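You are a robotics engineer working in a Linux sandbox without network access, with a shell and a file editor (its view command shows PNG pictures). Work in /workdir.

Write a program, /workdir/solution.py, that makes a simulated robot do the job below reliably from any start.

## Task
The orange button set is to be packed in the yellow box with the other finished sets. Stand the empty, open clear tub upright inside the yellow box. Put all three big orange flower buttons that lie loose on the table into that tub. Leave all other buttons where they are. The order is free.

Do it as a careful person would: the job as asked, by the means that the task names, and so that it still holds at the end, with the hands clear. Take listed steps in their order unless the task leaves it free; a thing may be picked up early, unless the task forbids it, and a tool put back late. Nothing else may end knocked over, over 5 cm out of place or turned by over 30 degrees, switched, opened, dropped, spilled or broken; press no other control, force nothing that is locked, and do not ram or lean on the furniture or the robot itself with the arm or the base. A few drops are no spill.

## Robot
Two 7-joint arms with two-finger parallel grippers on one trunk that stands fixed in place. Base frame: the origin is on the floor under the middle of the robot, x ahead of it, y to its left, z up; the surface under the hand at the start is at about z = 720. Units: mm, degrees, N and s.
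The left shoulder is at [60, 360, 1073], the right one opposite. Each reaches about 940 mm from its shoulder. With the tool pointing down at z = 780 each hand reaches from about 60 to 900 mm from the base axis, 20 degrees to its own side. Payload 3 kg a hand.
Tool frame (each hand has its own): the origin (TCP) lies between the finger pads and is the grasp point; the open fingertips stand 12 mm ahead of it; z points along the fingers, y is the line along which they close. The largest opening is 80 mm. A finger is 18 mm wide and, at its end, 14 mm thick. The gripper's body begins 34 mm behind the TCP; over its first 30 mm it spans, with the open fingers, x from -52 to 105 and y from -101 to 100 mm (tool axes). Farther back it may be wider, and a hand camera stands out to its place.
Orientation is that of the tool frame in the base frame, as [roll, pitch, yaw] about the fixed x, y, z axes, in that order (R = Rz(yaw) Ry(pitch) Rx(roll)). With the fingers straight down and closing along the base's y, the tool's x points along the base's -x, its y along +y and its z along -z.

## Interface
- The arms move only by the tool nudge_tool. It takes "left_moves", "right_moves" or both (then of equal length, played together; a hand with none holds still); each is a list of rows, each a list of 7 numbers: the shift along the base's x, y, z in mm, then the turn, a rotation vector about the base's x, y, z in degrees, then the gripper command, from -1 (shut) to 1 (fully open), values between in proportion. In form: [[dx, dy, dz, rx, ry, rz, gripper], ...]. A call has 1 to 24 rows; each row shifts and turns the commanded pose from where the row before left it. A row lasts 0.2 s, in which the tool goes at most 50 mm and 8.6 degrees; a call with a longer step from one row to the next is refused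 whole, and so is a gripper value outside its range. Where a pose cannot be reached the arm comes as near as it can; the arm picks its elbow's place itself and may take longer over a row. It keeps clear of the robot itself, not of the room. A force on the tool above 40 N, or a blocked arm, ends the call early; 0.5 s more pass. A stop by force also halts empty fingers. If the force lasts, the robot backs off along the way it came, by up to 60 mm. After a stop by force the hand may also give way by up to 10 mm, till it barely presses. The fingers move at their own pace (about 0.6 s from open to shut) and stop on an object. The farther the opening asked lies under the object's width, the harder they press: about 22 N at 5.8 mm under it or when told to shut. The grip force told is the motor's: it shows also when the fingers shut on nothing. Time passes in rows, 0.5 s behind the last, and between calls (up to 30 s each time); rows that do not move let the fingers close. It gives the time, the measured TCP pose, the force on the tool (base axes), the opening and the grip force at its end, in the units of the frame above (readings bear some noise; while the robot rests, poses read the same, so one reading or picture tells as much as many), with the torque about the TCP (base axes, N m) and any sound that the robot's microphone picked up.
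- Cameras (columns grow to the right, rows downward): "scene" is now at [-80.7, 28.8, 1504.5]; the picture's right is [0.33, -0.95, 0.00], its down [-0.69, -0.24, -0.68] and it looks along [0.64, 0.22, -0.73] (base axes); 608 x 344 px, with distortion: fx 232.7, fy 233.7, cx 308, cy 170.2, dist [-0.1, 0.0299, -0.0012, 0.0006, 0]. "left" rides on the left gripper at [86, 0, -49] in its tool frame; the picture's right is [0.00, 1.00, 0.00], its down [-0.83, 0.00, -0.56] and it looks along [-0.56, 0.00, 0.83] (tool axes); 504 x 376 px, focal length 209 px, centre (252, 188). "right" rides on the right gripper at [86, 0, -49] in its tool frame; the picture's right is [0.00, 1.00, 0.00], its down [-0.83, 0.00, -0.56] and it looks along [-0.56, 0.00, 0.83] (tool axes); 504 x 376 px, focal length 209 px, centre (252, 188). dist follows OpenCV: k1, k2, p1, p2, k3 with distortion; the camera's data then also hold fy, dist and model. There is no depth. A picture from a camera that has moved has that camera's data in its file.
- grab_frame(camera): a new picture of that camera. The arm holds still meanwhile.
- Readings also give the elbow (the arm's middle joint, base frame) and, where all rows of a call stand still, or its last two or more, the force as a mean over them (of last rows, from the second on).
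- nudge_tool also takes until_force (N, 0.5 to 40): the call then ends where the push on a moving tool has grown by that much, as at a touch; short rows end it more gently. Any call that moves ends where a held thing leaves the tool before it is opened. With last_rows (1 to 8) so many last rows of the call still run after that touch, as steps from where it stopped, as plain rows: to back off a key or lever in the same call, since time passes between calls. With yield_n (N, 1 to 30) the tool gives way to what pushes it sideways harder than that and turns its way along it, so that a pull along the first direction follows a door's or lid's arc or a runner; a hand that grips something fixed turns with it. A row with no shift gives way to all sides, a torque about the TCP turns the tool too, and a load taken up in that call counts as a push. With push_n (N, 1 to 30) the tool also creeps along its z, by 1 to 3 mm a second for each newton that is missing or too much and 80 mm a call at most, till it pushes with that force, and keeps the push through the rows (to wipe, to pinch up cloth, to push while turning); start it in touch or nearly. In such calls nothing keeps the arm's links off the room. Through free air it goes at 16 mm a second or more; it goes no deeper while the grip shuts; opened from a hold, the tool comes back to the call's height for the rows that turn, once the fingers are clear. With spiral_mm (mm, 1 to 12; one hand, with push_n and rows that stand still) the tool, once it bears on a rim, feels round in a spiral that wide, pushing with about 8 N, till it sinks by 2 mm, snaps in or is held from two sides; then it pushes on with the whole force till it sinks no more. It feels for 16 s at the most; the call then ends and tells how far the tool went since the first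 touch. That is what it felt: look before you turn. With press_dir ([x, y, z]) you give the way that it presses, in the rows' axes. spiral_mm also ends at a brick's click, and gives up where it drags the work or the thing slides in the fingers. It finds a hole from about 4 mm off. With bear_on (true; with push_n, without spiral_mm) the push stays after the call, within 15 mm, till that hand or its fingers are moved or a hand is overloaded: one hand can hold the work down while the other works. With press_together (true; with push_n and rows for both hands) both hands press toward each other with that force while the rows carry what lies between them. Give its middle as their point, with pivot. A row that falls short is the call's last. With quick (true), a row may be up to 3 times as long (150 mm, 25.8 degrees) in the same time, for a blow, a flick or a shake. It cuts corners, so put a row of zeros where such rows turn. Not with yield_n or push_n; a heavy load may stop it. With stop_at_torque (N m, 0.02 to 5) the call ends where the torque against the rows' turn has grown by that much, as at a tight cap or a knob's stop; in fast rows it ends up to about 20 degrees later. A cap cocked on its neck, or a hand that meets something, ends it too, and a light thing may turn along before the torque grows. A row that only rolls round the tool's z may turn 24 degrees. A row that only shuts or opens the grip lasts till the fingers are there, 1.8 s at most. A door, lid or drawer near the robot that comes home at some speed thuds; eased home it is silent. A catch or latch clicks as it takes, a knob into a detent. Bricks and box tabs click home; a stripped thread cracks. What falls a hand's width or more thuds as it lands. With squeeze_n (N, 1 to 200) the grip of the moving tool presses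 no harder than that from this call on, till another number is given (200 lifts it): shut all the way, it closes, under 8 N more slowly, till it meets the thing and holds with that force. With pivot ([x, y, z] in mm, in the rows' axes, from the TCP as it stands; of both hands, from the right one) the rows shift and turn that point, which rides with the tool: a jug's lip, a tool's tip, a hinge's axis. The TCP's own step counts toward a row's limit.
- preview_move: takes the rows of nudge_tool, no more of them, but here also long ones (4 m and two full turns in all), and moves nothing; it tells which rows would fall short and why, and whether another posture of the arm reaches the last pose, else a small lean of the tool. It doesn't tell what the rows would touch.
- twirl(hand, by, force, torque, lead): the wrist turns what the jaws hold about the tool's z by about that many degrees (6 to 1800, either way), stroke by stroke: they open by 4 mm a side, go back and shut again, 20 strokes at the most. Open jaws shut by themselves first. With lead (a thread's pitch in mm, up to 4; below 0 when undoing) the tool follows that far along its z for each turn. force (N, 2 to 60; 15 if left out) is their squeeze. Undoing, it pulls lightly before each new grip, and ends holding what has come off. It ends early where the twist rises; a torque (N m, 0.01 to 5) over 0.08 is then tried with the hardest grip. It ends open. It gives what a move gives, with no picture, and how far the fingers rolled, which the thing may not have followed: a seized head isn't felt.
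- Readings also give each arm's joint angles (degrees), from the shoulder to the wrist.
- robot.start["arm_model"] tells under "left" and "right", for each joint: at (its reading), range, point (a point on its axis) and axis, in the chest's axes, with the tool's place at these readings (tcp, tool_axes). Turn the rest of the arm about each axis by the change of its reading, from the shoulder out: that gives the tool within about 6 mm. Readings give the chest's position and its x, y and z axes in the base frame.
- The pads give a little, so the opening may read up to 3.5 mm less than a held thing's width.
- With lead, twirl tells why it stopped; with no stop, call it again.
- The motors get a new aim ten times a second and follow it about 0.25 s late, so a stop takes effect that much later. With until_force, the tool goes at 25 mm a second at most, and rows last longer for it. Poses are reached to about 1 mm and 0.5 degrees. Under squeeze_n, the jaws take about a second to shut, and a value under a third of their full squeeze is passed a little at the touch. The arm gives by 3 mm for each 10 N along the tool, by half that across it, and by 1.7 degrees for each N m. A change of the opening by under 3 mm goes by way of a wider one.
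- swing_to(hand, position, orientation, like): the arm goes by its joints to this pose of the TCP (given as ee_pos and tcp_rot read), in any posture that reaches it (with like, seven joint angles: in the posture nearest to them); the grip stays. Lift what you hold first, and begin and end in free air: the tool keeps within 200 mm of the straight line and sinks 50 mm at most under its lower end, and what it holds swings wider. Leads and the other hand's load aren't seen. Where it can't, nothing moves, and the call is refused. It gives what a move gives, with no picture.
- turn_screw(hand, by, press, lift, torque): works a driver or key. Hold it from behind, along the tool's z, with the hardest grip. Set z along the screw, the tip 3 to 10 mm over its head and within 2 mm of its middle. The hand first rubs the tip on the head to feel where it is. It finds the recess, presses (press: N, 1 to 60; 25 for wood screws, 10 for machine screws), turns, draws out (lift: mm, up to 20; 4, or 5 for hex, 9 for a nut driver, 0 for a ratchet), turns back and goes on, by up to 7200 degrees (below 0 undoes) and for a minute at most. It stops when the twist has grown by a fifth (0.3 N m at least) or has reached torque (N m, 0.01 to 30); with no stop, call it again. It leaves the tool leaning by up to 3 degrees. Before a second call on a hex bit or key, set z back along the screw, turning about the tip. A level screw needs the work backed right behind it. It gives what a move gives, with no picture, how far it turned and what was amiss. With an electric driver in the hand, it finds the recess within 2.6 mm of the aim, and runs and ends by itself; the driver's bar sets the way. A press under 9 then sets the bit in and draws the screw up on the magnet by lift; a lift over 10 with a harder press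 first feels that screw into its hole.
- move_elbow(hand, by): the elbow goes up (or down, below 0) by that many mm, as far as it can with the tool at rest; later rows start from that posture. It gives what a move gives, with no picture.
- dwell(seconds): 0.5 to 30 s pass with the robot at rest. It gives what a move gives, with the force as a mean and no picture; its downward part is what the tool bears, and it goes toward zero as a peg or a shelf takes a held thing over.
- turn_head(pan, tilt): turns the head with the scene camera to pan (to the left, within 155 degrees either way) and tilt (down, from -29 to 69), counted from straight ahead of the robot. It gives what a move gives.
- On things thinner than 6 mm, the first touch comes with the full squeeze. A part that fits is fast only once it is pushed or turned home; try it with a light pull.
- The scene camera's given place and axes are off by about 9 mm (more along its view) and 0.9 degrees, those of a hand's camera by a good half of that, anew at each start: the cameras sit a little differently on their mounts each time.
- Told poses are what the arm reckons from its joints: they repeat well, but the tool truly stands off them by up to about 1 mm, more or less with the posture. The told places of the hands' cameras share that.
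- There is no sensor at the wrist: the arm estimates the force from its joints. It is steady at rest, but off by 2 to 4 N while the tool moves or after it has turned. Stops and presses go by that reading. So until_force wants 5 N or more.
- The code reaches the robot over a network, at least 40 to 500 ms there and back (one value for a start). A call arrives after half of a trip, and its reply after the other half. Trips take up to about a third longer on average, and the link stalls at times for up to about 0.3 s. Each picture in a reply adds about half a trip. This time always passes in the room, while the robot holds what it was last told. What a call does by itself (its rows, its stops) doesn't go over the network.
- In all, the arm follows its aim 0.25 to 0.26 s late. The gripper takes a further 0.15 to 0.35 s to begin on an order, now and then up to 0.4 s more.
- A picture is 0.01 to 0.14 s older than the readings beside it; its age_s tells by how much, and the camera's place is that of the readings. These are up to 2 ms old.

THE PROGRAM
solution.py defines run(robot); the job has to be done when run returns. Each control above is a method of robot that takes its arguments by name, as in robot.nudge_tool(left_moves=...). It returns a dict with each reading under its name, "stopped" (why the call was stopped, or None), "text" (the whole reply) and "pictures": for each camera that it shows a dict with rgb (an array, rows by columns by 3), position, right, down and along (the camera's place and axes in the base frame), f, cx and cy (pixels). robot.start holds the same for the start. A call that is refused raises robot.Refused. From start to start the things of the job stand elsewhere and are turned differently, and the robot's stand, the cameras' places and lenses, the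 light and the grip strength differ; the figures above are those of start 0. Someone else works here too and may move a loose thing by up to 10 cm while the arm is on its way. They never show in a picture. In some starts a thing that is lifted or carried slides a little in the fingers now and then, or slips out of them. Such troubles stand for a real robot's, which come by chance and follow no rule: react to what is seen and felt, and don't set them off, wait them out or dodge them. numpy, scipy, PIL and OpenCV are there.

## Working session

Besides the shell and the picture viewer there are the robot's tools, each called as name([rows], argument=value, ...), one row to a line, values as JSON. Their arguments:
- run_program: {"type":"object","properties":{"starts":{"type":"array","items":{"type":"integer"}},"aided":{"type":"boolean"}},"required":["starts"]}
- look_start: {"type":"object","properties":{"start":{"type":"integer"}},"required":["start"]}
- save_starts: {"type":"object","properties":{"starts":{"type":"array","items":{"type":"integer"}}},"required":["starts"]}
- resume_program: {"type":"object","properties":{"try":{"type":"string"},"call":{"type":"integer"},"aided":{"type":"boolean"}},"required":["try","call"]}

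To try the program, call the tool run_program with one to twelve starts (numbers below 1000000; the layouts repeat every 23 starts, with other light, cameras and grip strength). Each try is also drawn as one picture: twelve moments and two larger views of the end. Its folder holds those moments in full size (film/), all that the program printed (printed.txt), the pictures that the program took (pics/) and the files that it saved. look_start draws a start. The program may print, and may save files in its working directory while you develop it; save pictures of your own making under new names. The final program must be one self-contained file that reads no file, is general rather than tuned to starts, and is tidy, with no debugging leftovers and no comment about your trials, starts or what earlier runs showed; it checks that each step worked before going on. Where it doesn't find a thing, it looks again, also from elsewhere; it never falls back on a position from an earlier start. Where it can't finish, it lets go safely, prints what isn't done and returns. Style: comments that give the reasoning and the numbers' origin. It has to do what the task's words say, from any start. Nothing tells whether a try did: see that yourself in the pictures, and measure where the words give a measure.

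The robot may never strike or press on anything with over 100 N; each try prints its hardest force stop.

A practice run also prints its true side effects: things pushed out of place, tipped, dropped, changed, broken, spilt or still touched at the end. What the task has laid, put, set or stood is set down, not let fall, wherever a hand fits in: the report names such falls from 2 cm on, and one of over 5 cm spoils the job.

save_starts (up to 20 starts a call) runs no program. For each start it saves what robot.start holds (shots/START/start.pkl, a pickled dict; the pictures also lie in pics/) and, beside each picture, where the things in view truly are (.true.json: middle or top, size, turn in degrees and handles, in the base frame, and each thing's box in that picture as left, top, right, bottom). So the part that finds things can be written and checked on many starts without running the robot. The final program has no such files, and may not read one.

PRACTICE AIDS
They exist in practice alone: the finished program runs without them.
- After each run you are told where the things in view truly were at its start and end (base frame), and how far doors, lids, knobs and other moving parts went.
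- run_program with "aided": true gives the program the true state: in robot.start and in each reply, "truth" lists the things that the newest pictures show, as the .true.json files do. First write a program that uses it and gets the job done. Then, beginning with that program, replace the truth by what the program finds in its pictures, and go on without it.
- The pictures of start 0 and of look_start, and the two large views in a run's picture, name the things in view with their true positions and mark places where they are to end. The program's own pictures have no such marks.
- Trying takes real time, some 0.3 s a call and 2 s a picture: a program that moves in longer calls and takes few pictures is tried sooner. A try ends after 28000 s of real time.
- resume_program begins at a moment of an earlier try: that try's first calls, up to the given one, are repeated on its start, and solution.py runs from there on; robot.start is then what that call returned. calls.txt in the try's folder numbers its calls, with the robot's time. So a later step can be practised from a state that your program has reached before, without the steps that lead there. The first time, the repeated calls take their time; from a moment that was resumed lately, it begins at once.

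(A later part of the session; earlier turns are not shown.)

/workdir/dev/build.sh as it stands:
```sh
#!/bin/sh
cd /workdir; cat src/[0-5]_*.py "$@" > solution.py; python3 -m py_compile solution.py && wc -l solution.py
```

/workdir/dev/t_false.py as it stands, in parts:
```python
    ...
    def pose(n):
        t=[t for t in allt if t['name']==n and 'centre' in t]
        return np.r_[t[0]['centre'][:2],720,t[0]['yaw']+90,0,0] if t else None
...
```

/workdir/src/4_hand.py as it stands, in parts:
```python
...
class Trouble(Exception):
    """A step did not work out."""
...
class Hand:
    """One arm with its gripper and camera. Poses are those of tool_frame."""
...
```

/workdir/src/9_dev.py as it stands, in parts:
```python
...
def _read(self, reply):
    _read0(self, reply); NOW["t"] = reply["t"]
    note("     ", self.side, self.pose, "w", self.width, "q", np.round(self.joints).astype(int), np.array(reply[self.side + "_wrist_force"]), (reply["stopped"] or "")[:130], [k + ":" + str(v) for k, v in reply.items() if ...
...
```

run_program(starts=[13801,13803,13805,13807,13809,13811,13813,13815,13816,13817,13819,13821])

```text
start 13801: the program ran to its end; ended at 182 s after 93 calls; force stops 0; side effects: none; picture: runs/053_start13801/film.png
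truly, at the start (base frame, mm): sorting tub middle [348.0, -41.0, 740.0], turned -14.0 degrees; yellow box top [668.0, 104.0, 722.0], turned -87.0 degrees; 20 mm spare flower button middle [532.0, -426.0, 722.0], turned -25.0 degrees; 20 mm spare flower button middle [378.0, 168.0, 722.0], turned -175.0 degrees; 20 mm spare flower button middle [441.0, -252.0, 722.0], turned -136.0 degrees; yellow box middle [668.0, 104.0, 761.0], turned -87.0 degrees; 12 mm button middle [695.0, 125.0, 734.0], turned -62.0 degrees; 12 mm button middle [706.0, 120.0, 735.0], turned -72.0 degrees; 12 mm button middle [689.0, 115.0, 732.0], turned -63.0 degrees; 12 mm button middle [630.0, 129.0, 727.0], turned -53.0 degrees; 12 mm flower button middle [665.0, 131.0, 726.0], turned -90.0 degrees; 12 mm button middle [641.0, 132.0, 725.0], turned -75.0 degrees; 12 mm button middle [622.0, 119.0, 729.0], turned -60.0 degrees; 12 mm button middle [634.0, 115.0, 729.0], turned -59.0 degrees; orange button bag middle [658.0, 117.0, 728.0], its own corners [[706.0, 110.0, 722.0], [685.0, 157.0, 726.0], [615.0, 125.0, 734.0], [636.0, 78.0, 729.0]], 100% lying open; 12 mm button middle [645.0, 120.0, 727.0], turned -86.0 degrees
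truly, at the end (base frame, mm): sorting tub middle [666.0, 118.0, 755.0], turned 93.0 degrees; yellow box top [668.0, 104.0, 722.0], turned -87.0 degrees; 20 mm spare flower button middle [677.0, 101.0, 739.0], turned -42.0 degrees; 20 mm spare flower button middle [659.0, 100.0, 740.0], turned -5.0 degrees; 20 mm spare flower button middle [674.0, 132.0, 739.0], turned 40.0 degrees; 15 mm flower button middle [601.0, -484.0, 733.0], turned -57.0 degrees; 12.5 mm button middle [571.0, -434.0, 722.0], turned -70.0 degrees; 15 mm domed button middle [585.0, -539.0, 727.0], turned -26.0 degrees; 15 mm button middle [598.0, -526.0, 730.0], turned 48.0 degrees; 12.5 mm domed button middle [604.0, -504.0, 730.0], turned 135.0 degrees; 15 mm domed button middle [599.0, -538.0, 729.0], turned 84.0 degrees; 12.5 mm button middle [566.0, -393.0, 722.0], turned -50.0 degrees; 15 mm flower button middle [618.0, -513.0, 733.0], turned -81.0 degrees; 15 mm flower button middle [615.0, -524.0, 730.0], turned 102.0 degrees; 15 mm button middle [631.0, -486.0, 730.0], turned 103.0 degrees; mixed button tub middle [643.0, -517.0, 745.0], turned -93.0 degrees
Done.

start 13803: the program ran to its end; ended at 185 s after 113 calls; force stops 0; side effects: none; picture: runs/053_start13803/film.png
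truly, at the start (base frame, mm): sorting tub middle [417.0, 14.0, 740.0], turned -111.0 degrees; yellow box top [590.0, 170.0, 722.0], turned 94.0 degrees; 20 mm spare flower button middle [446.0, -82.0, 722.0], turned 158.0 degrees; 20 mm spare flower button middle [382.0, 141.0, 722.0], turned 65.0 degrees; 20 mm spare flower button middle [245.0, -46.0, 722.0], turned 65.0 degrees; unzipped bag middle [649.0, -227.0, 721.0], its own corners [[669.0, -182.0, 721.0], [617.0, -189.0, 720.0], [628.0, -266.0, 721.0], [679.0, -259.0, 721.0]], 100% lying open; yellow box middle [590.0, 170.0, 761.0], turned 94.0 degrees; empty zip bag middle [646.0, -42.0, 721.0], its own corners [[601.0, -61.0, 721.0], [644.0, -91.0, 721.0], [688.0, -27.0, 721.0], [646.0, 3.0, 724.0]], 100% lying open; empty zip bag middle [719.0, -54.0, 721.0], its own corners [[673.0, -72.0, 721.0], [714.0, -103.0, 722.0], [761.0, -41.0, 721.0], [720.0, -9.0, 722.0]], 100% lying open; 12 mm domed button middle [595.0, 199.0, 727.0], turned 125.0 degrees; 12 mm domed button middle [584.0, 195.0, 727.0], turned 103.0 degrees; 12 mm domed button middle [573.0, 191.0, 729.0], turned 104.0 degrees; 12 mm domed button middle [601.0, 189.0, 729.0], turned 101.0 degrees; silver button bag middle [596.0, 182.0, 732.0], its own corners [[548.0, 191.0, 730.0], [567.0, 145.0, 743.0], [639.0, 172.0, 736.0], [620.0, 219.0, 724.0]], 100% lying open; 12 mm domed button middle [590.0, 186.0, 729.0], turned 103.0 degrees; 12 mm domed button middle [579.0, 181.0, 730.0], turned 106.0 degrees
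truly, at the end (base frame, mm): sorting tub middle [593.0, 155.0, 754.0], turned -86.0 degrees; yellow box top [590.0, 170.0, 722.0], turned 94.0 degrees; 20 mm spare flower button middle [599.0, 170.0, 738.0], turned 133.0 degrees; 20 mm spare flower button middle [603.0, 141.0, 737.0], turned 109.0 degrees; 20 mm spare flower button middle [581.0, 155.0, 738.0], turned 148.0 degrees; 15 mm domed button middle [585.0, -489.0, 727.0], turned -26.0 degrees; 15 mm button middle [598.0, -476.0, 730.0], turned 48.0 degrees; 12.5 mm domed button middle [604.0, -454.0, 730.0], turned 135.0 degrees; 15 mm flower button middle [615.0, -474.0, 730.0], turned 102.0 degrees; 15 mm flower button middle [619.0, -463.0, 733.0], turned -81.0 degrees; 12.5 mm button middle [571.0, -384.0, 722.0], turned -70.0 degrees; 15 mm flower button middle [631.0, -477.0, 731.0], turned -61.0 degrees; mixed button tub middle [643.0, -467.0, 745.0], turned -93.0 degrees; 15 mm button middle [631.0, -436.0, 730.0], turned 103.0 degrees; 15 mm button middle [641.0, -448.0, 732.0], turned -117.0 degrees; 12.5 mm button middle [566.0, -343.0, 722.0], turned -50.0 degrees
Looking again, as the right hand lost what it held
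Done.

start 13805: the program ran to its end; ended at 151 s after 90 calls; force stops 0; side effects: none; picture: runs/053_start13805/film.png
truly, at the start (base frame, mm): sorting tub middle [357.0, 5.0, 740.0], turned -69.0 degrees; yellow box top [671.0, 165.0, 722.0], turned 97.0 degrees; 20 mm spare flower button middle [500.0, -214.0, 722.0], turned 39.0 degrees; 20 mm spare flower button middle [422.0, -91.0, 722.0], turned 109.0 degrees; 20 mm spare flower button middle [559.0, 12.0, 722.0], turned 104.0 degrees; 18 mm spare button middle [530.0, -240.0, 722.0], turned -90.0 degrees; yellow box middle [671.0, 165.0, 761.0], turned 97.0 degrees; 12 mm button middle [621.0, 160.0, 733.0], turned 108.0 degrees; 12 mm button middle [624.0, 171.0, 731.0], turned 94.0 degrees; green button bag middle [624.0, 162.0, 732.0], its own corners [[652.0, 122.0, 738.0], [673.0, 168.0, 729.0], [601.0, 199.0, 726.0], [581.0, 153.0, 736.0]], 100% lying open; 12.5 mm button middle [616.0, -343.0, 722.0], turned -50.0 degrees; 12 mm button middle [602.0, 143.0, 724.0], turned 103.0 degrees; mint button bag middle [630.0, 157.0, 729.0], its own corners [[603.0, 198.0, 723.0], [581.0, 152.0, 732.0], [651.0, 118.0, 734.0], [673.0, 165.0, 729.0]], 100% lying open; 12 mm button middle [637.0, 147.0, 734.0], turned 48.0 degrees; 12 mm button middle [615.0, 141.0, 724.0], turned 113.0 degrees; 12 mm button middle [607.0, 131.0, 724.0], turned 111.0 degrees
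truly, at the end (base frame, mm): sorting tub middle [673.0, 148.0, 754.0], turned -83.0 degrees; yellow box top [671.0, 165.0, 722.0], turned 97.0 degrees; 20 mm spare flower button middle [667.0, 133.0, 737.0], turned 26.0 degrees; 20 mm spare flower button middle [682.0, 151.0, 738.0], turned 96.0 degrees; 20 mm spare flower button middle [661.0, 168.0, 739.0], turned 118.0 degrees; 15 mm domed button middle [635.0, -489.0, 727.0], turned -26.0 degrees; 15 mm button middle [648.0, -476.0, 730.0], turned 48.0 degrees; mixed button tub middle [693.0, -467.0, 745.0], turned -93.0 degrees; mixed button tub lid middle [697.0, -463.0, 723.0], turned -93.0 degrees; 18 mm spare button middle [530.0, -240.0, 722.0], turned -90.0 degrees; 15 mm domed button middle [737.0, -454.0, 729.0], turned 10.0 degrees; 12 mm flower button middle [611.0, 180.0, 725.0], turned 127.0 degrees; 12 mm flower button middle [605.0, 171.0, 727.0], turned 114.0 degrees; 12 mm button middle [624.0, 172.0, 731.0], turned 87.0 degrees; 12 mm domed button middle [653.0, 185.0, 731.0], turned 109.0 degrees; 12 mm flower button middle [616.0, 166.0, 727.0], turned 95.0 degrees
Done.

start 13807: the program ran to its end; ended at 170 s after 89 calls; force stops 0; side effects: none; picture: runs/053_start13807/film.png
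truly, at the start (base frame, mm): sorting tub middle [536.0, -35.0, 740.0], turned 153.0 degrees; yellow box top [718.0, 154.0, 722.0], turned -87.0 degrees; 20 mm spare flower button middle [436.0, -243.0, 722.0], turned 154.0 degrees; 20 mm spare flower button middle [431.0, -71.0, 722.0], turned 106.0 degrees; 20 mm spare flower button middle [511.0, -149.0, 722.0], turned -180.0 degrees; yellow box middle [718.0, 154.0, 761.0], turned -87.0 degrees; 18 mm spare button middle [530.0, -240.0, 722.0], turned -90.0 degrees; 12 mm button middle [676.0, 155.0, 729.0], turned -75.0 degrees; silver button bag middle [711.0, 143.0, 732.0], its own corners [[760.0, 135.0, 731.0], [740.0, 181.0, 744.0], [669.0, 153.0, 736.0], [688.0, 107.0, 724.0]], 100% lying open; 12 mm button middle [653.0, 153.0, 724.0], turned -69.0 degrees; 12 mm button middle [663.0, 145.0, 724.0], turned -64.0 degrees; grey button bag middle [688.0, 152.0, 727.0], its own corners [[699.0, 200.0, 724.0], [650.0, 183.0, 732.0], [675.0, 110.0, 727.0], [724.0, 126.0, 722.0]], 100% lying open; 12 mm button middle [653.0, 165.0, 724.0], turned -81.0 degrees; pink button bag middle [676.0, 150.0, 724.0], its own corners [[657.0, 196.0, 725.0], [627.0, 153.0, 727.0], [690.0, 108.0, 723.0], [720.0, 151.0, 723.0]], 100% lying open; orange button bag middle [708.0, 167.0, 728.0], its own corners [[756.0, 160.0, 722.0], [735.0, 207.0, 726.0], [665.0, 175.0, 734.0], [686.0, 128.0, 729.0]], 100% lying open; empty zip bag middle [668.0, 31.0, 723.0], its own corners [[645.0, 75.0, 720.0], [619.0, 30.0, 721.0], [686.0, -9.0, 723.0], [713.0, 36.0, 723.0]], 100% lying open
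truly, at the end (base frame, mm): sorting tub middle [719.0, 171.0, 754.0], turned 94.0 degrees; yellow box top [718.0, 154.0, 722.0], turned -87.0 degrees; 20 mm spare flower button middle [713.0, 153.0, 739.0], turned 144.0 degrees; 20 mm spare flower button middle [710.0, 191.0, 736.0], turned 70.0 degrees; 20 mm spare flower button middle [729.0, 171.0, 738.0], turned 165.0 degrees; 15 mm domed button middle [635.0, -489.0, 727.0], turned -26.0 degrees; 15 mm button middle [648.0, -476.0, 730.0], turned 48.0 degrees; 12.5 mm button middle [621.0, -384.0, 722.0], turned -70.0 degrees; 12.5 mm button middle [616.0, -343.0, 722.0], turned -50.0 degrees; mixed button tub middle [693.0, -467.0, 745.0], turned -93.0 degrees; 15 mm button middle [681.0, -436.0, 730.0], turned 103.0 degrees; mixed button tub lid middle [697.0, -463.0, 723.0], turned -93.0 degrees; 18 mm spare button middle [530.0, -240.0, 722.0], turned -90.0 degrees; 15 mm domed button middle [737.0, -454.0, 729.0], turned 10.0 degrees; unzipped bag middle [699.0, -227.0, 721.0], its own corners [[719.0, -182.0, 721.0], [667.0, -189.0, 720.0], [678.0, -266.0, 721.0], [729.0, -259.0, 721.0]], 100% lying open
Done.

start 13809: the program ran to its end; ended at 149 s after 90 calls; force stops 0; side effects: none; picture: runs/053_start13809/film.png
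truly, at the start (base frame, mm): sorting tub middle [545.0, -214.0, 740.0], turned 51.0 degrees; yellow box top [668.0, 104.0, 722.0], turned -87.0 degrees; 20 mm spare flower button middle [330.0, -212.0, 722.0], turned 22.0 degrees; 20 mm spare flower button middle [401.0, 73.0, 722.0], turned -159.0 degrees; 20 mm spare flower button middle [356.0, -128.0, 722.0], turned -16.0 degrees; yellow box middle [668.0, 104.0, 761.0], turned -87.0 degrees; pink button bag middle [626.0, 100.0, 724.0], its own corners [[607.0, 146.0, 725.0], [577.0, 103.0, 727.0], [640.0, 58.0, 723.0], [670.0, 101.0, 723.0]], 100% lying open; grey button bag middle [638.0, 102.0, 727.0], its own corners [[649.0, 150.0, 724.0], [600.0, 133.0, 732.0], [625.0, 60.0, 727.0], [674.0, 76.0, 722.0]], 100% lying open; 18 mm spare button middle [480.0, -290.0, 722.0], turned -90.0 degrees; empty zip bag middle [618.0, -19.0, 723.0], its own corners [[595.0, 25.0, 720.0], [569.0, -20.0, 721.0], [636.0, -59.0, 723.0], [663.0, -14.0, 723.0]], 100% lying open; empty zip bag middle [612.0, -26.0, 722.0], its own corners [[566.0, -10.0, 720.0], [577.0, -61.0, 721.0], [653.0, -44.0, 723.0], [642.0, 7.0, 723.0]], 100% lying open; silver button bag middle [661.0, 93.0, 732.0], its own corners [[710.0, 85.0, 731.0], [690.0, 131.0, 744.0], [619.0, 103.0, 736.0], [638.0, 57.0, 724.0]], 100% lying open; orange button bag middle [658.0, 117.0, 728.0], its own corners [[706.0, 110.0, 722.0], [685.0, 157.0, 726.0], [615.0, 125.0, 734.0], [636.0, 78.0, 729.0]], 100% lying open; empty zip bag middle [638.0, -18.0, 721.0], its own corners [[641.0, 31.0, 721.0], [596.0, 6.0, 720.0], [632.0, -62.0, 721.0], [678.0, -38.0, 721.0]], 100% lying open; empty zip bag middle [655.0, -15.0, 721.0], its own corners [[609.0, -32.0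, 720.0], [650.0, -64.0, 720.0], [697.0, -2.0, 720.0], [656.0, 30.0, 721.0]], 100% lying open; empty zip bag middle [669.0, -16.0, 723.0], its own corners [[655.0, 31.0, 722.0], [621.0, -8.0, 725.0], [680.0, -59.0, 722.0], [714.0, -20.0, 721.0]], 100% lying open
truly, at the end (base frame, mm): sorting tub middle [667.0, 118.0, 754.0], turned 94.0 degrees; yellow box top [668.0, 104.0, 722.0], turned -87.0 degrees; 20 mm spare flower button middle [657.0, 117.0, 738.0], turned 73.0 degrees; 20 mm spare flower button middle [677.0, 103.0, 739.0], turned -135.0 degrees; 20 mm spare flower button middle [673.0, 138.0, 737.0], turned 24.0 degrees; 15 mm flower button middle [601.0, -484.0, 733.0], turned -57.0 degrees; 12.5 mm button middle [571.0, -434.0, 722.0], turned -70.0 degrees; 15 mm domed button middle [585.0, -539.0, 727.0], turned -26.0 degrees; 15 mm button middle [598.0, -526.0, 730.0], turned 48.0 degrees; 12.5 mm domed button middle [604.0, -504.0, 730.0], turned 135.0 degrees; 12.5 mm button middle [566.0, -393.0, 722.0], turned -50.0 degrees; 15 mm flower button middle [618.0, -513.0, 733.0], turned -81.0 degrees; 15 mm flower button middle [615.0, -524.0, 730.0], turned 102.0 degrees; 12.5 mm button middle [592.0, -412.0, 722.0], turned -90.0 degrees; 12.5 mm button middle [631.0, -509.0, 733.0], turned 28.0 degrees; 15 mm button middle [631.0, -486.0, 730.0], turned 103.0 degrees
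Done.

start 13811: the program ran to its end; ended at 225 s after 111 calls; force stops 0; side effects: none; picture: runs/053_start13811/film.png
truly, at the start (base frame, mm): sorting tub middle [369.0, -106.0, 740.0], turned -106.0 degrees; yellow box top [618.0, 204.0, 722.0], turned -87.0 degrees; 20 mm spare flower button middle [538.0, -128.0, 722.0], turned -57.0 degrees; yellow box middle [618.0, 204.0, 761.0], turned -87.0 degrees; 12 mm button middle [572.0, 219.0, 729.0], turned -60.0 degrees; 12 mm button middle [580.0, 229.0, 727.0], turned -53.0 degrees; 12 mm button middle [576.0, 206.0, 729.0], turned -75.0 degrees; 12 mm button middle [553.0, 215.0, 724.0], turned -81.0 degrees; 12 mm button middle [553.0, 203.0, 724.0], turned -69.0 degrees; 12 mm button middle [564.0, 208.0, 724.0], turned -89.0 degrees; grey button bag middle [588.0, 202.0, 727.0], its own corners [[599.0, 250.0, 724.0], [550.0, 233.0, 732.0], [575.0, 160.0, 727.0], [624.0, 176.0, 722.0]], 100% lying open; 12 mm button middle [563.0, 195.0, 724.0], turned -64.0 degrees; pink button bag middle [576.0, 200.0, 724.0], its own corners [[557.0, 246.0, 725.0], [527.0, 203.0, 727.0], [590.0, 158.0, 723.0], [620.0, 201.0, 723.0]], 100% lying open; silver button bag middle [611.0, 193.0, 732.0], its own corners [[660.0, 185.0, 731.0], [640.0, 231.0, 744.0], [569.0, 203.0, 736.0], [588.0, 157.0, 724.0]], 100% lying open; orange button bag middle [608.0, 217.0, 728.0], its own corners [[656.0, 210.0, 722.0], [635.0, 257.0, 726.0], [565.0, 225.0, 734.0], [586.0, 178.0, 729.0]], 100% lying open; 12 mm domed button middle [619.0, 202.0, 732.0], turned -78.0 degrees
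truly, at the end (base frame, mm): sorting tub middle [618.0, 218.0, 755.0], turned -86.0 degrees; yellow box top [618.0, 204.0, 722.0], turned -87.0 degrees; 20 mm spare flower button middle [608.0, 220.0, 738.0], turned -70.0 degrees; 20 mm spare flower button middle [626.0, 235.0, 738.0], turned -5.0 degrees; 20 mm spare flower button middle [625.0, 202.0, 739.0], turned 159.0 degrees; 15 mm domed button middle [535.0, -439.0, 727.0], turned -26.0 degrees; 12.5 mm flower button middle [555.0, -447.0, 730.0], turned 52.0 degrees; 15 mm button middle [548.0, -426.0, 730.0], turned 48.0 degrees; 15 mm domed button middle [549.0, -438.0, 729.0], turned 84.0 degrees; 12.5 mm button middle [558.0, -435.0, 730.0], turned -54.0 degrees; 15 mm flower button middle [565.0, -424.0, 730.0], turned 102.0 degrees; 12.5 mm domed button middle [554.0, -404.0, 730.0], turned 135.0 degrees; 15 mm flower button middle [568.0, -413.0, 733.0], turned -81.0 degrees; 12.5 mm domed button middle [543.0, -398.0, 727.0], turned 167.0 degrees; 15 mm flower button middle [551.0, -384.0, 733.0], turned -57.0 degrees; 12.5 mm domed button middle [590.0, -445.0, 734.0], turned -161.0 degrees
Looking again, as the fingers did not get hold of a button
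Done.

start 13813: the program ran to its end; ended at 155 s after 88 calls; force stops 1, the hardest at 40 N; side effects: none; picture: runs/053_start13813/film.png
truly, at the start (base frame, mm): sorting tub middle [257.0, 5.0, 740.0], turned -117.0 degrees; yellow box top [618.0, 204.0, 722.0], turned -87.0 degrees; 20 mm spare flower button middle [412.0, 38.0, 722.0], turned -35.0 degrees; unzipped bag middle [599.0, -177.0, 721.0], its own corners [[619.0, -132.0, 721.0], [567.0, -139.0, 720.0], [578.0, -216.0, 721.0], [629.0, -209.0, 721.0]], 100% lying open; 12.5 mm button middle [633.0, -391.0, 731.0], turned -23.0 degrees; 10 mm button middle [652.0, -391.0, 728.0], turned 170.0 degrees; 12.5 mm flower button middle [646.0, -391.0, 729.0], turned -93.0 degrees; 15 mm flower button middle [608.0, -388.0, 732.0], turned 6.0 degrees; 15 mm flower button middle [624.0, -389.0, 729.0], turned -62.0 degrees; 12.5 mm flower button middle [640.0, -389.0, 726.0], turned 46.0 degrees; 12.5 mm flower button middle [596.0, -389.0, 730.0], turned 69.0 degrees; 12.5 mm button middle [618.0, -398.0, 731.0], turned -24.0 degrees; 15 mm button middle [581.0, -386.0, 730.0], turned 103.0 degrees; folded brown trousers middle [863.0, -208.0, 726.0], its own corners [[715.0, -111.0, 722.0], [722.0, -335.0, 722.0], [1044.0, -357.0, 722.0], [1082.0, -58.0, 722.0]], 47% lying open; 15 mm domed button middle [637.0, -404.0, 729.0], turned 10.0 degrees; 15 mm button middle [591.0, -398.0, 732.0], turned -117.0 degrees
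truly, at the end (base frame, mm): sorting tub middle [617.0, 216.0, 755.0], turned -87.0 degrees; yellow box top [618.0, 204.0, 722.0], turned -87.0 degrees; 20 mm spare flower button middle [629.0, 202.0, 739.0], turned -21.0 degrees; 20 mm spare flower button middle [628.0, 233.0, 739.0], turned 162.0 degrees; 20 mm spare flower button middle [608.0, 217.0, 738.0], turned 72.0 degrees; 15 mm domed button middle [535.0, -439.0, 727.0], turned -26.0 degrees; 12.5 mm flower button middle [555.0, -447.0, 730.0], turned 52.0 degrees; 15 mm button middle [548.0, -426.0, 730.0], turned 48.0 degrees; 15 mm domed button middle [549.0, -438.0, 729.0], turned 84.0 degrees; 12.5 mm button middle [558.0, -435.0, 730.0], turned -54.0 degrees; 15 mm flower button middle [565.0, -424.0, 730.0], turned 102.0 degrees; 12.5 mm domed button middle [554.0, -404.0, 730.0], turned 135.0 degrees; 15 mm flower button middle [568.0, -413.0, 733.0], turned -81.0 degrees; 12.5 mm domed button middle [543.0, -398.0, 727.0], turned 167.0 degrees; 12.5 mm button middle [570.0, -434.0, 728.0], turned -97.0 degrees; 15 mm flower button middle [551.0, -384.0, 733.0], turned -57.0 degrees
Done.

start 13815: the program ran to its end; ended at 159 s after 90 calls; force stops 0; side effects: none; picture: runs/053_start13815/film.png
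truly, at the start (base frame, mm): sorting tub middle [468.0, -29.0, 740.0], turned -142.0 degrees; yellow box top [668.0, 154.0, 722.0], turned -87.0 degrees; 20 mm spare flower button middle [637.0, -345.0, 722.0], turned 76.0 degrees; 20 mm spare flower button middle [532.0, -257.0, 722.0], turned -110.0 degrees; yellow box middle [668.0, 154.0, 761.0], turned -87.0 degrees; 12 mm button middle [622.0, 169.0, 729.0], turned -60.0 degrees; 12 mm button middle [634.0, 166.0, 729.0], turned -59.0 degrees; 12 mm domed button middle [669.0, 152.0, 732.0], turned -78.0 degrees; silver button bag middle [661.0, 143.0, 732.0], its own corners [[710.0, 135.0, 731.0], [690.0, 181.0, 744.0], [619.0, 153.0, 736.0], [638.0, 107.0, 724.0]], 100% lying open; 12 mm domed button middle [659.0, 148.0, 732.0], turned -78.0 degrees; 12 mm button middle [694.0, 175.0, 734.0], turned -62.0 degrees; 12 mm button middle [626.0, 156.0, 729.0], turned -75.0 degrees; 12 mm button middle [630.0, 179.0, 727.0], turned -53.0 degrees; 12 mm button middle [637.0, 152.0, 729.0], turned -74.0 degrees; 12 mm button middle [689.0, 165.0, 732.0], turned -63.0 degrees; orange button bag middle [658.0, 167.0, 728.0], its own corners [[706.0, 161.0, 722.0], [685.0, 207.0, 726.0], [615.0, 175.0, 734.0], [636.0, 128.0, 729.0]], 100% lying open
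truly, at the end (base frame, mm): sorting tub middle [667.0, 165.0, 755.0], turned -87.0 degrees; yellow box top [668.0, 154.0, 722.0], turned -87.0 degrees; 20 mm spare flower button middle [659.0, 168.0, 738.0], turned 113.0 degrees; 20 mm spare flower button middle [681.0, 153.0, 739.0], turned 14.0 degrees; 20 mm spare flower button middle [679.0, 180.0, 739.0], turned -68.0 degrees; 15 mm domed button middle [585.0, -489.0, 727.0], turned -26.0 degrees; 15 mm button middle [598.0, -476.0, 730.0], turned 48.0 degrees; 15 mm flower button middle [601.0, -434.0, 733.0], turned -57.0 degrees; 12.5 mm domed button middle [593.0, -448.0, 727.0], turned 167.0 degrees; 12.5 mm domed button middle [604.0, -454.0, 730.0], turned 135.0 degrees; 15 mm flower button middle [615.0, -474.0, 730.0], turned 102.0 degrees; 15 mm flower button middle [619.0, -463.0, 733.0], turned -81.0 degrees; 12.5 mm button middle [571.0, -384.0, 722.0], turned -70.0 degrees; 15 mm flower button middle [631.0, -477.0, 731.0], turned -61.0 degrees; mixed button tub middle [643.0, -467.0, 745.0], turned -93.0 degrees; 15 mm button middle [631.0, -436.0, 730.0], turned 103.0 degrees
Done.

start 13816: the program ran to its end; ended at 216 s after 113 calls; force stops 1, the hardest at 40 N; side effects: none; picture: runs/053_start13816/film.png
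truly, at the start (base frame, mm): sorting tub middle [434.0, -12.0, 740.0], turned -171.0 degrees; yellow box top [618.0, 204.0, 722.0], turned -87.0 degrees; 20 mm spare flower button middle [457.0, -330.0, 722.0], turned -3.0 degrees; 20 mm spare flower button middle [275.0, -45.0, 722.0], turned -93.0 degrees; 20 mm spare flower button middle [250.0, -57.0, 722.0], turned 168.0 degrees; yellow box middle [618.0, 204.0, 761.0], turned -87.0 degrees; empty zip bag middle [568.0, 81.0, 723.0], its own corners [[545.0, 125.0, 720.0], [519.0, 80.0, 721.0], [586.0, 41.0, 723.0], [613.0, 86.0, 723.0]], 100% lying open; empty zip bag middle [562.0, 74.0, 722.0], its own corners [[516.0, 90.0, 720.0], [527.0, 39.0, 721.0], [603.0, 57.0, 723.0], [592.0, 107.0, 723.0]], 100% lying open; empty zip bag middle [588.0, 82.0, 721.0], its own corners [[591.0, 131.0, 721.0], [546.0, 107.0, 720.0], [582.0, 38.0, 721.0], [628.0, 62.0, 721.0]], 100% lying open; 12 mm button middle [576.0, 206.0, 729.0], turned -75.0 degrees; 12 mm button middle [563.0, 195.0, 724.0], turned -64.0 degrees; 12 mm domed button middle [607.0, 187.0, 729.0], turned -78.0 degrees; empty zip bag middle [605.0, 86.0, 721.0], its own corners [[559.0, 68.0, 720.0], [600.0, 36.0, 720.0], [647.0, 99.0, 720.0], [606.0, 130.0, 721.0]], 100% lying open; silver button bag middle [611.0, 193.0, 732.0], its own corners [[660.0, 185.0, 731.0], [640.0, 231.0, 744.0], [569.0, 203.0, 736.0], [588.0, 157.0, 724.0]], 100% lying open; 12 mm button middle [553.0, 203.0, 724.0], turned -69.0 degrees; empty zip bag middle [619.0, 84.0, 723.0], its own corners [[605.0, 131.0, 722.0], [571.0, 92.0, 725.0], [630.0, 41.0, 722.0], [664.0, 80.0, 721.0]], 100% lying open
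truly, at the end (base frame, mm): sorting tub middle [616.0, 219.0, 754.0], turned 93.0 degrees; yellow box top [618.0, 204.0, 722.0], turned -87.0 degrees; 20 mm spare flower button middle [607.0, 229.0, 737.0], turned -180.0 degrees; 20 mm spare flower button middle [609.0, 200.0, 738.0], turned 130.0 degrees; 20 mm spare flower button middle [625.0, 220.0, 738.0], turned 4.0 degrees; 15 mm domed button middle [535.0, -439.0, 727.0], turned -26.0 degrees; 12.5 mm flower button middle [555.0, -447.0, 730.0], turned 52.0 degrees; 15 mm domed button middle [549.0, -437.0, 729.0], turned 84.0 degrees; 15 mm button middle [548.0, -426.0, 730.0], turned 48.0 degrees; 12.5 mm button middle [558.0, -435.0, 730.0], turned -53.0 degrees; 15 mm flower button middle [565.0, -424.0, 730.0], turned 102.0 degrees; 12.5 mm domed button middle [554.0, -404.0, 730.0], turned 135.0 degrees; 15 mm flower button middle [569.0, -413.0, 733.0], turned -81.0 degrees; 12.5 mm domed button middle [543.0, -398.0, 727.0], turned 167.0 degrees; 15 mm flower button middle [551.0, -384.0, 733.0], turned -57.0 degrees; 12.5 mm domed button middle [590.0, -445.0, 734.0], turned -161.0 degrees
Looking again, as the right hand lost what it held
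Done.

start 13817: the program ran to its end; ended at 145 s after 88 calls; force stops 0; side effects: none; picture: runs/053_start13817/film.png
truly, at the start (base frame, mm): sorting tub middle [400.0, -4.0, 740.0], turned -95.0 degrees; yellow box top [668.0, 154.0, 722.0], turned -87.0 degrees; 20 mm spare flower button middle [355.0, -323.0, 722.0], turned -81.0 degrees; 20 mm spare flower button middle [375.0, -79.0, 722.0], turned 70.0 degrees; 20 mm spare flower button middle [588.0, -163.0, 722.0], turned 116.0 degrees; yellow box middle [668.0, 154.0, 761.0], turned -87.0 degrees; 18 mm spare button middle [480.0, -240.0, 722.0], turned -90.0 degrees; 12 mm button middle [622.0, 169.0, 729.0], turned -60.0 degrees; 12 mm button middle [626.0, 155.0, 729.0], turned -75.0 degrees; 12 mm button middle [634.0, 165.0, 729.0], turned -59.0 degrees; 12 mm button middle [630.0, 179.0, 727.0], turned -53.0 degrees; 12 mm button middle [637.0, 152.0, 729.0], turned -74.0 degrees; 12 mm domed button middle [659.0, 148.0, 732.0], turned -78.0 degrees; silver button bag middle [661.0, 143.0, 732.0], its own corners [[710.0, 135.0, 731.0], [690.0, 181.0, 744.0], [619.0, 153.0, 736.0], [638.0, 107.0, 724.0]], 100% lying open; 12 mm domed button middle [669.0, 152.0, 732.0], turned -78.0 degrees; grey button bag middle [638.0, 152.0, 727.0], its own corners [[649.0, 200.0, 724.0], [600.0, 183.0, 732.0], [625.0, 110.0, 727.0], [674.0, 126.0, 722.0]], 100% lying open
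truly, at the end (base frame, mm): sorting tub middle [668.0, 172.0, 754.0], turned -87.0 degrees; yellow box top [668.0, 154.0, 722.0], turned -87.0 degrees; 20 mm spare flower button middle [679.0, 154.0, 739.0], turned -88.0 degrees; 20 mm spare flower button middle [660.0, 171.0, 738.0], turned 62.0 degrees; 20 mm spare flower button middle [676.0, 188.0, 737.0], turned 99.0 degrees; 15 mm domed button middle [585.0, -489.0, 727.0], turned -26.0 degrees; 15 mm button middle [598.0, -476.0, 730.0], turned 48.0 degrees; 15 mm domed button middle [599.0, -488.0, 729.0], turned 84.0 degrees; 15 mm flower button middle [601.0, -434.0, 733.0], turned -57.0 degrees; 12.5 mm domed button middle [604.0, -454.0, 730.0], turned 135.0 degrees; 15 mm flower button middle [615.0, -474.0, 730.0], turned 102.0 degrees; 15 mm flower button middle [618.0, -463.0, 733.0], turned -81.0 degrees; 12.5 mm button middle [571.0, -384.0, 722.0], turned -70.0 degrees; 15 mm flower button middle [631.0, -477.0, 731.0], turned -61.0 degrees; mixed button tub middle [643.0, -467.0, 745.0], turned -93.0 degrees; 15 mm button middle [631.0, -436.0, 730.0], turned 103.0 degrees
Done.

start 13819: the program ran to its end; ended at 184 s after 92 calls; force stops 1, the hardest at 40 N; side effects: none; picture: runs/053_start13819/film.png
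truly, at the start (base frame, mm): sorting tub middle [338.0, -45.0, 740.0], turned 176.0 degrees; yellow box top [668.0, 104.0, 722.0], turned -87.0 degrees; 20 mm spare flower button middle [607.0, -343.0, 722.0], turned 113.0 degrees; 20 mm spare flower button middle [449.0, -140.0, 722.0], turned 12.0 degrees; yellow box middle [668.0, 104.0, 761.0], turned -87.0 degrees; silver button bag middle [661.0, 93.0, 732.0], its own corners [[710.0, 85.0, 731.0], [690.0, 131.0, 744.0], [619.0, 103.0, 736.0], [638.0, 57.0, 724.0]], 100% lying open; 12 mm domed button middle [669.0, 102.0, 732.0], turned -78.0 degrees; 12 mm domed button middle [659.0, 98.0, 732.0], turned -78.0 degrees; 12 mm button middle [634.0, 116.0, 729.0], turned -59.0 degrees; 12 mm button middle [622.0, 119.0, 729.0], turned -60.0 degrees; 12 mm button middle [694.0, 125.0, 734.0], turned -62.0 degrees; 12 mm button middle [626.0, 106.0, 729.0], turned -75.0 degrees; 12 mm button middle [637.0, 102.0, 729.0], turned -74.0 degrees; 12 mm button middle [689.0, 115.0, 732.0], turned -63.0 degrees; 12 mm button middle [630.0, 129.0, 727.0], turned -53.0 degrees; orange button bag middle [658.0, 117.0, 728.0], its own corners [[706.0, 111.0, 722.0], [685.0, 157.0, 726.0], [615.0, 125.0, 734.0], [636.0, 78.0, 729.0]], 100% lying open
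truly, at the end (base frame, mm): sorting tub middle [667.0, 118.0, 754.0], turned -86.0 degrees; yellow box top [668.0, 104.0, 722.0], turned -87.0 degrees; 20 mm spare flower button middle [658.0, 115.0, 738.0], turned -143.0 degrees; 20 mm spare flower button middle [675.0, 133.0, 738.0], turned 147.0 degrees; 20 mm spare flower button middle [677.0, 101.0, 738.0], turned -166.0 degrees; 15 mm flower button middle [601.0, -484.0, 733.0], turned -57.0 degrees; 12.5 mm button middle [571.0, -434.0, 722.0], turned -70.0 degrees; 15 mm domed button middle [585.0, -539.0, 727.0], turned -26.0 degrees; 15 mm button middle [598.0, -526.0, 730.0], turned 48.0 degrees; 12.5 mm domed button middle [604.0, -504.0, 730.0], turned 135.0 degrees; 12.5 mm button middle [566.0, -393.0, 722.0], turned -50.0 degrees; 15 mm flower button middle [619.0, -513.0, 733.0], turned -81.0 degrees; 15 mm flower button middle [615.0, -524.0, 730.0], turned 102.0 degrees; 12.5 mm button middle [592.0, -412.0, 722.0], turned -90.0 degrees; 15 mm button middle [631.0, -486.0, 730.0], turned 103.0 degrees; mixed button tub middle [643.0, -517.0, 745.0], turned -93.0 degrees
Done.

start 13821: the program ran to its end; ended at 160 s after 90 calls; force stops 0; side effects: none; picture: runs/053_start13821/film.png
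truly, at the start (base frame, mm): sorting tub middle [390.0, -198.0, 740.0], turned 8.0 degrees; yellow box top [668.0, 154.0, 722.0], turned -87.0 degrees; 20 mm spare flower button middle [661.0, -107.0, 722.0], turned 180.0 degrees; 20 mm spare flower button middle [282.0, -56.0, 722.0], turned 85.0 degrees; 20 mm spare flower button middle [453.0, -111.0, 722.0], turned 139.0 degrees; yellow box middle [668.0, 154.0, 761.0], turned -87.0 degrees; 18 mm spare button middle [480.0, -240.0, 722.0], turned -90.0 degrees; 12 mm button middle [622.0, 169.0, 729.0], turned -60.0 degrees; 12 mm button middle [634.0, 165.0, 729.0], turned -59.0 degrees; silver button bag middle [661.0, 143.0, 732.0], its own corners [[710.0, 135.0, 731.0], [690.0, 181.0, 744.0], [619.0, 153.0, 736.0], [638.0, 107.0, 724.0]], 100% lying open; 12 mm domed button middle [669.0, 152.0, 732.0], turned -78.0 degrees; 12 mm domed button middle [659.0, 148.0, 732.0], turned -78.0 degrees; 12 mm button middle [695.0, 175.0, 734.0], turned -62.0 degrees; 12 mm button middle [626.0, 155.0, 729.0], turned -75.0 degrees; 12 mm button middle [630.0, 179.0, 727.0], turned -53.0 degrees; 12 mm button middle [637.0, 152.0, 729.0], turned -74.0 degrees
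truly, at the end (base frame, mm): sorting tub middle [666.0, 168.0, 754.0], turned 94.0 degrees; yellow box top [668.0, 154.0, 722.0], turned -87.0 degrees; 20 mm spare flower button middle [672.0, 153.0, 739.0], turned -107.0 degrees; 20 mm spare flower button middle [673.0, 186.0, 737.0], turned 74.0 degrees; 20 mm spare flower button middle [656.0, 167.0, 738.0], turned -129.0 degrees; 15 mm domed button middle [585.0, -489.0, 727.0], turned -26.0 degrees; 15 mm button middle [598.0, -476.0, 730.0], turned 48.0 degrees; 15 mm flower button middle [601.0, -434.0, 733.0], turned -57.0 degrees; 12.5 mm domed button middle [604.0, -454.0, 730.0], turned 135.0 degrees; 15 mm flower button middle [618.0, -463.0, 733.0], turned -81.0 degrees; 12.5 mm button middle [571.0, -384.0, 722.0], turned -70.0 degrees; 15 mm flower button middle [631.0, -477.0, 731.0], turned -61.0 degrees; mixed button tub middle [643.0, -467.0, 745.0], turned -93.0 degrees; 15 mm button middle [631.0, -436.0, 730.0], turned 103.0 degrees; 15 mm button middle [641.0, -448.0, 732.0], turned -117.0 degrees; 12.5 mm button middle [566.0, -343.0, 722.0], turned -50.0 degrees
Done.
```

```bash
cd /workdir; cp solution.py backup/v053.py; ls runs/053_start13813; head -5 runs/053_start13813/calls.txt | cut -c1-400; for r in 053_start13813 053_start13816 053_start13819 052_start11506 052_start11514; do echo == $r; grep -n -i -B2 -A2 -E "force|stop" runs/$r/calls.txt | cut -c1-260 | grep -v "^--" | head -0; grep -c . runs/$r/calls.txt; done; sed -n 18,40p runs/053_start13813/calls.txt | cut -c1-300
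```

```text
calls.txt
film
film.png
pics
printed.txt
solution.py
1 2.6 s nudge_tool
2 4.5 s nudge_tool
3 4.6 s grab_frame
4 6.7 s nudge_tool
5 6.9 s grab_frame
== 053_start13813
88
== 053_start13816
113
== 053_start13819
92
== 052_start11506
111
== 052_start11514
151
18 30.4 s nudge_tool
19 30.6 s grab_frame
20 38.0 s nudge_tool
21 38.1 s grab_frame
22 40.5 s nudge_tool
23 40.6 s grab_frame
24 45.3 s nudge_tool
25 45.4 s grab_frame
26 46.3 s nudge_tool
27 49.2 s nudge_tool
28 50.0 s nudge_tool
29 52.0 s nudge_tool
30 52.9 s nudge_tool
31 55.5 s nudge_tool
32 55.6 s grab_frame
33 56.9 s nudge_tool
34 59.9 s nudge_tool
35 61.9 s nudge_tool
36 63.1 s nudge_tool
37 65.9 s nudge_tool
38 66.0 s grab_frame
39 70.0 s nudge_tool
40 70.2 s grab_frame
```

View /workdir/runs/053_start13813/film.png

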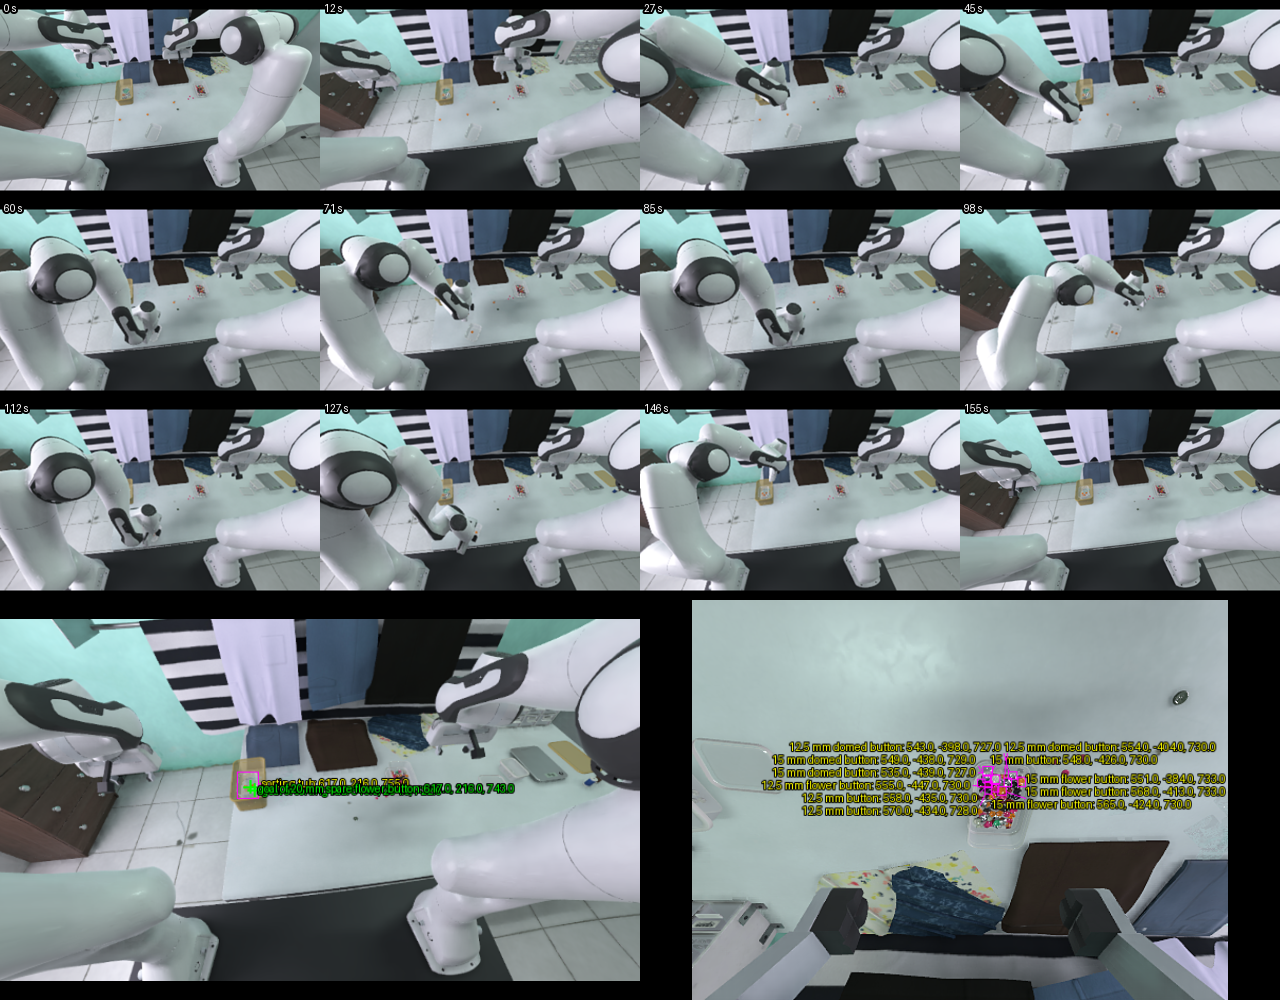

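```bash
cd /workdir; cat src/9_dev.py; cat > src/9_force.py <<'EOF'


import inspect
_log = open("force.txt", "w")


def _order(self, control, **arguments):
    before = self.pose.copy()
    try:
        reply = control(**arguments)
    except self.robot.Refused as refusal:
        raise Trouble(f"a move of the {self.side} hand was refused: {refusal}") from refusal
    self._read(reply)
    where = ">".join(f.function for f in inspect.stack()[1:5][::-1])
    print(reply["t"], self.side, where, np.round(before[:5], 1), np.round(self.pose[:5], 1), "F", reply[self.side + "_wrist_force"],
          "w", self.width, "|", reply["stopped"], file=_log, flush=True)
    if reply["stopped"]:
        print("   TEXT", reply["text"][:300].replace("\n", " / "), file=_log, flush=True)
    return reply["stopped"] or ""


Hand._order = _order
EOF
dev/build.sh src/9_force.py
```

```text
# ---- development hooks
import pickle, traceback, sys
np.set_printoptions(suppress=True, precision=1, linewidth=200)
LOG = []; NOTES = open("notes.txt", "w"); NOW = {"t": 0, "truth": []}
def note(*a): print(f"{NOW['t']:6.1f}", *a, file=NOTES, flush=True)
def _truth(name): return [(t["centre"], fold(t["yaw"] + 90, 180), t["tilt"], t["foot_top_z"]) for t in NOW["truth"] if t["name"].startswith(name) and "centre" in t]
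def _look(self):
    r = self.robot.grab_frame(camera=self.side); p = r["pictures"][self.side]; NOW["truth"] = r.get("truth", [])
    f = sys._getframe(1); tag = f.f_code.co_name
    if tag == "look_from": tag = f.f_back.f_code.co_name.replace("tub_views", "inspect_tub")
    LOG.append(dict(tag=tag, side=self.side, pic=p, truth=r.get("truth"), mount=self.mount, width=self.width, pose=self.pose, t=NOW["t"]))
    note("  look", len(LOG) - 1, tag, self.side, *(("T tub", _truth("sorting tub"), "B", [t[0] for t in _truth("20 mm")]) if NOW["truth"] and tag not in ("take_views", "calibrate_cameras") else ()))
    return View(p, self.mount, self.width)
Hand.look = _look
_read0 = Hand._read
def _read(self, reply):
    _read0(self, reply); NOW["t"] = reply["t"]
    note("     ", self.side, self.pose, "w", self.width, "q", np.round(self.joints).astype(int), np.array(reply[self.side + "_wrist_force"]), (reply["stopped"] or "")[:130], [k + ":" + str(v) for k, v in reply.items() if "sound" in k or "heard" in k] or "")
Hand._read = _read
def _wrap(cls, name, show):
    f = getattr(cls, name)
    def g(self, *a, **k):
        if not name.startswith(("see", "check", "box_is", "plan")): note(">", name)
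        try: r = f(self, *a, **k)
        except Trouble as e: note("!", name, e); raise
        if show: note("<", name, *show(self, r))
        return r
    setattr(cls, name, g)
_wrap(Job, "survey", lambda s, r: ("box", s.box, "stock", s.stock, "loose", np.array(s.loose)[..., :2].tolist() and np.array(s.loose)[:, :2].ravel(), "up", s.uphill))
_wrap(Job, "calibrate_cameras", lambda s, r: [h.mount for h in s.hands.values()])
_wrap(Job, "see_tub", lambda s, r: (r, s.tub, "tilt", s.tub is not None and round(tilt_of(s.tub), 1), NOW.get("fits")))
_wrap(Job, "see_box", lambda s, r: (r, s.box, _truth("yellow box")[:1]))
_wrap(Job, "inspect_tub", lambda s, r: (r, "packed", s.packed, s.slot))
_wrap(Job, "bare_place", lambda s, r: (r,))
_wrap(Job, "check_grip", lambda s, r: (s.grip[:3, 3],))
_wrap(Job, "box_is_there", lambda s, r: (r,))
_wrap(Job, "plan_pick", lambda s, r: (r and (round(r.cost), r.hand.side, r.pose),))
_wrap(Job, "plan_carry", lambda s, r: (r and (r[0][:3, 3], r[1]),))
for n in ("pick_button", "put_button", "pick_tub", "let_go_of_tub", "shift_tub", "stand_tub_in_box", "free_hands"): _wrap(Job, n, None)
_fits0 = Job.table_fits; _bfits0 = Job.box_fits
def _fits(self, *a):
    r = _fits0(self, *a); NOW["fits"] = [round(f.score, 2) for f in r[:3]]; return r
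def _bfits(self, *a):
    r = _bfits0(self, *a); NOW["fits"] += ["box"] + sorted([round(f.score, 2) for f in r])[::-1][:4]; return r
Job.table_fits = _fits; Job.box_fits = _bfits
MOST_TROUBLES = 7
_run0 = run
def run(robot):
    for side in ("left", "right"):
        if side not in robot.start.setdefault("pictures", {}): robot.start["pictures"][side] = robot.grab_frame(camera=side)["pictures"][side]
    try: _run0(robot)
    except Exception: print(traceback.format_exc()[-1500:])
    print("t", NOW["t"], "pics", len(LOG))
    pickle.dump(LOG, open("log.pkl", "wb"))
1402 solution.py
```

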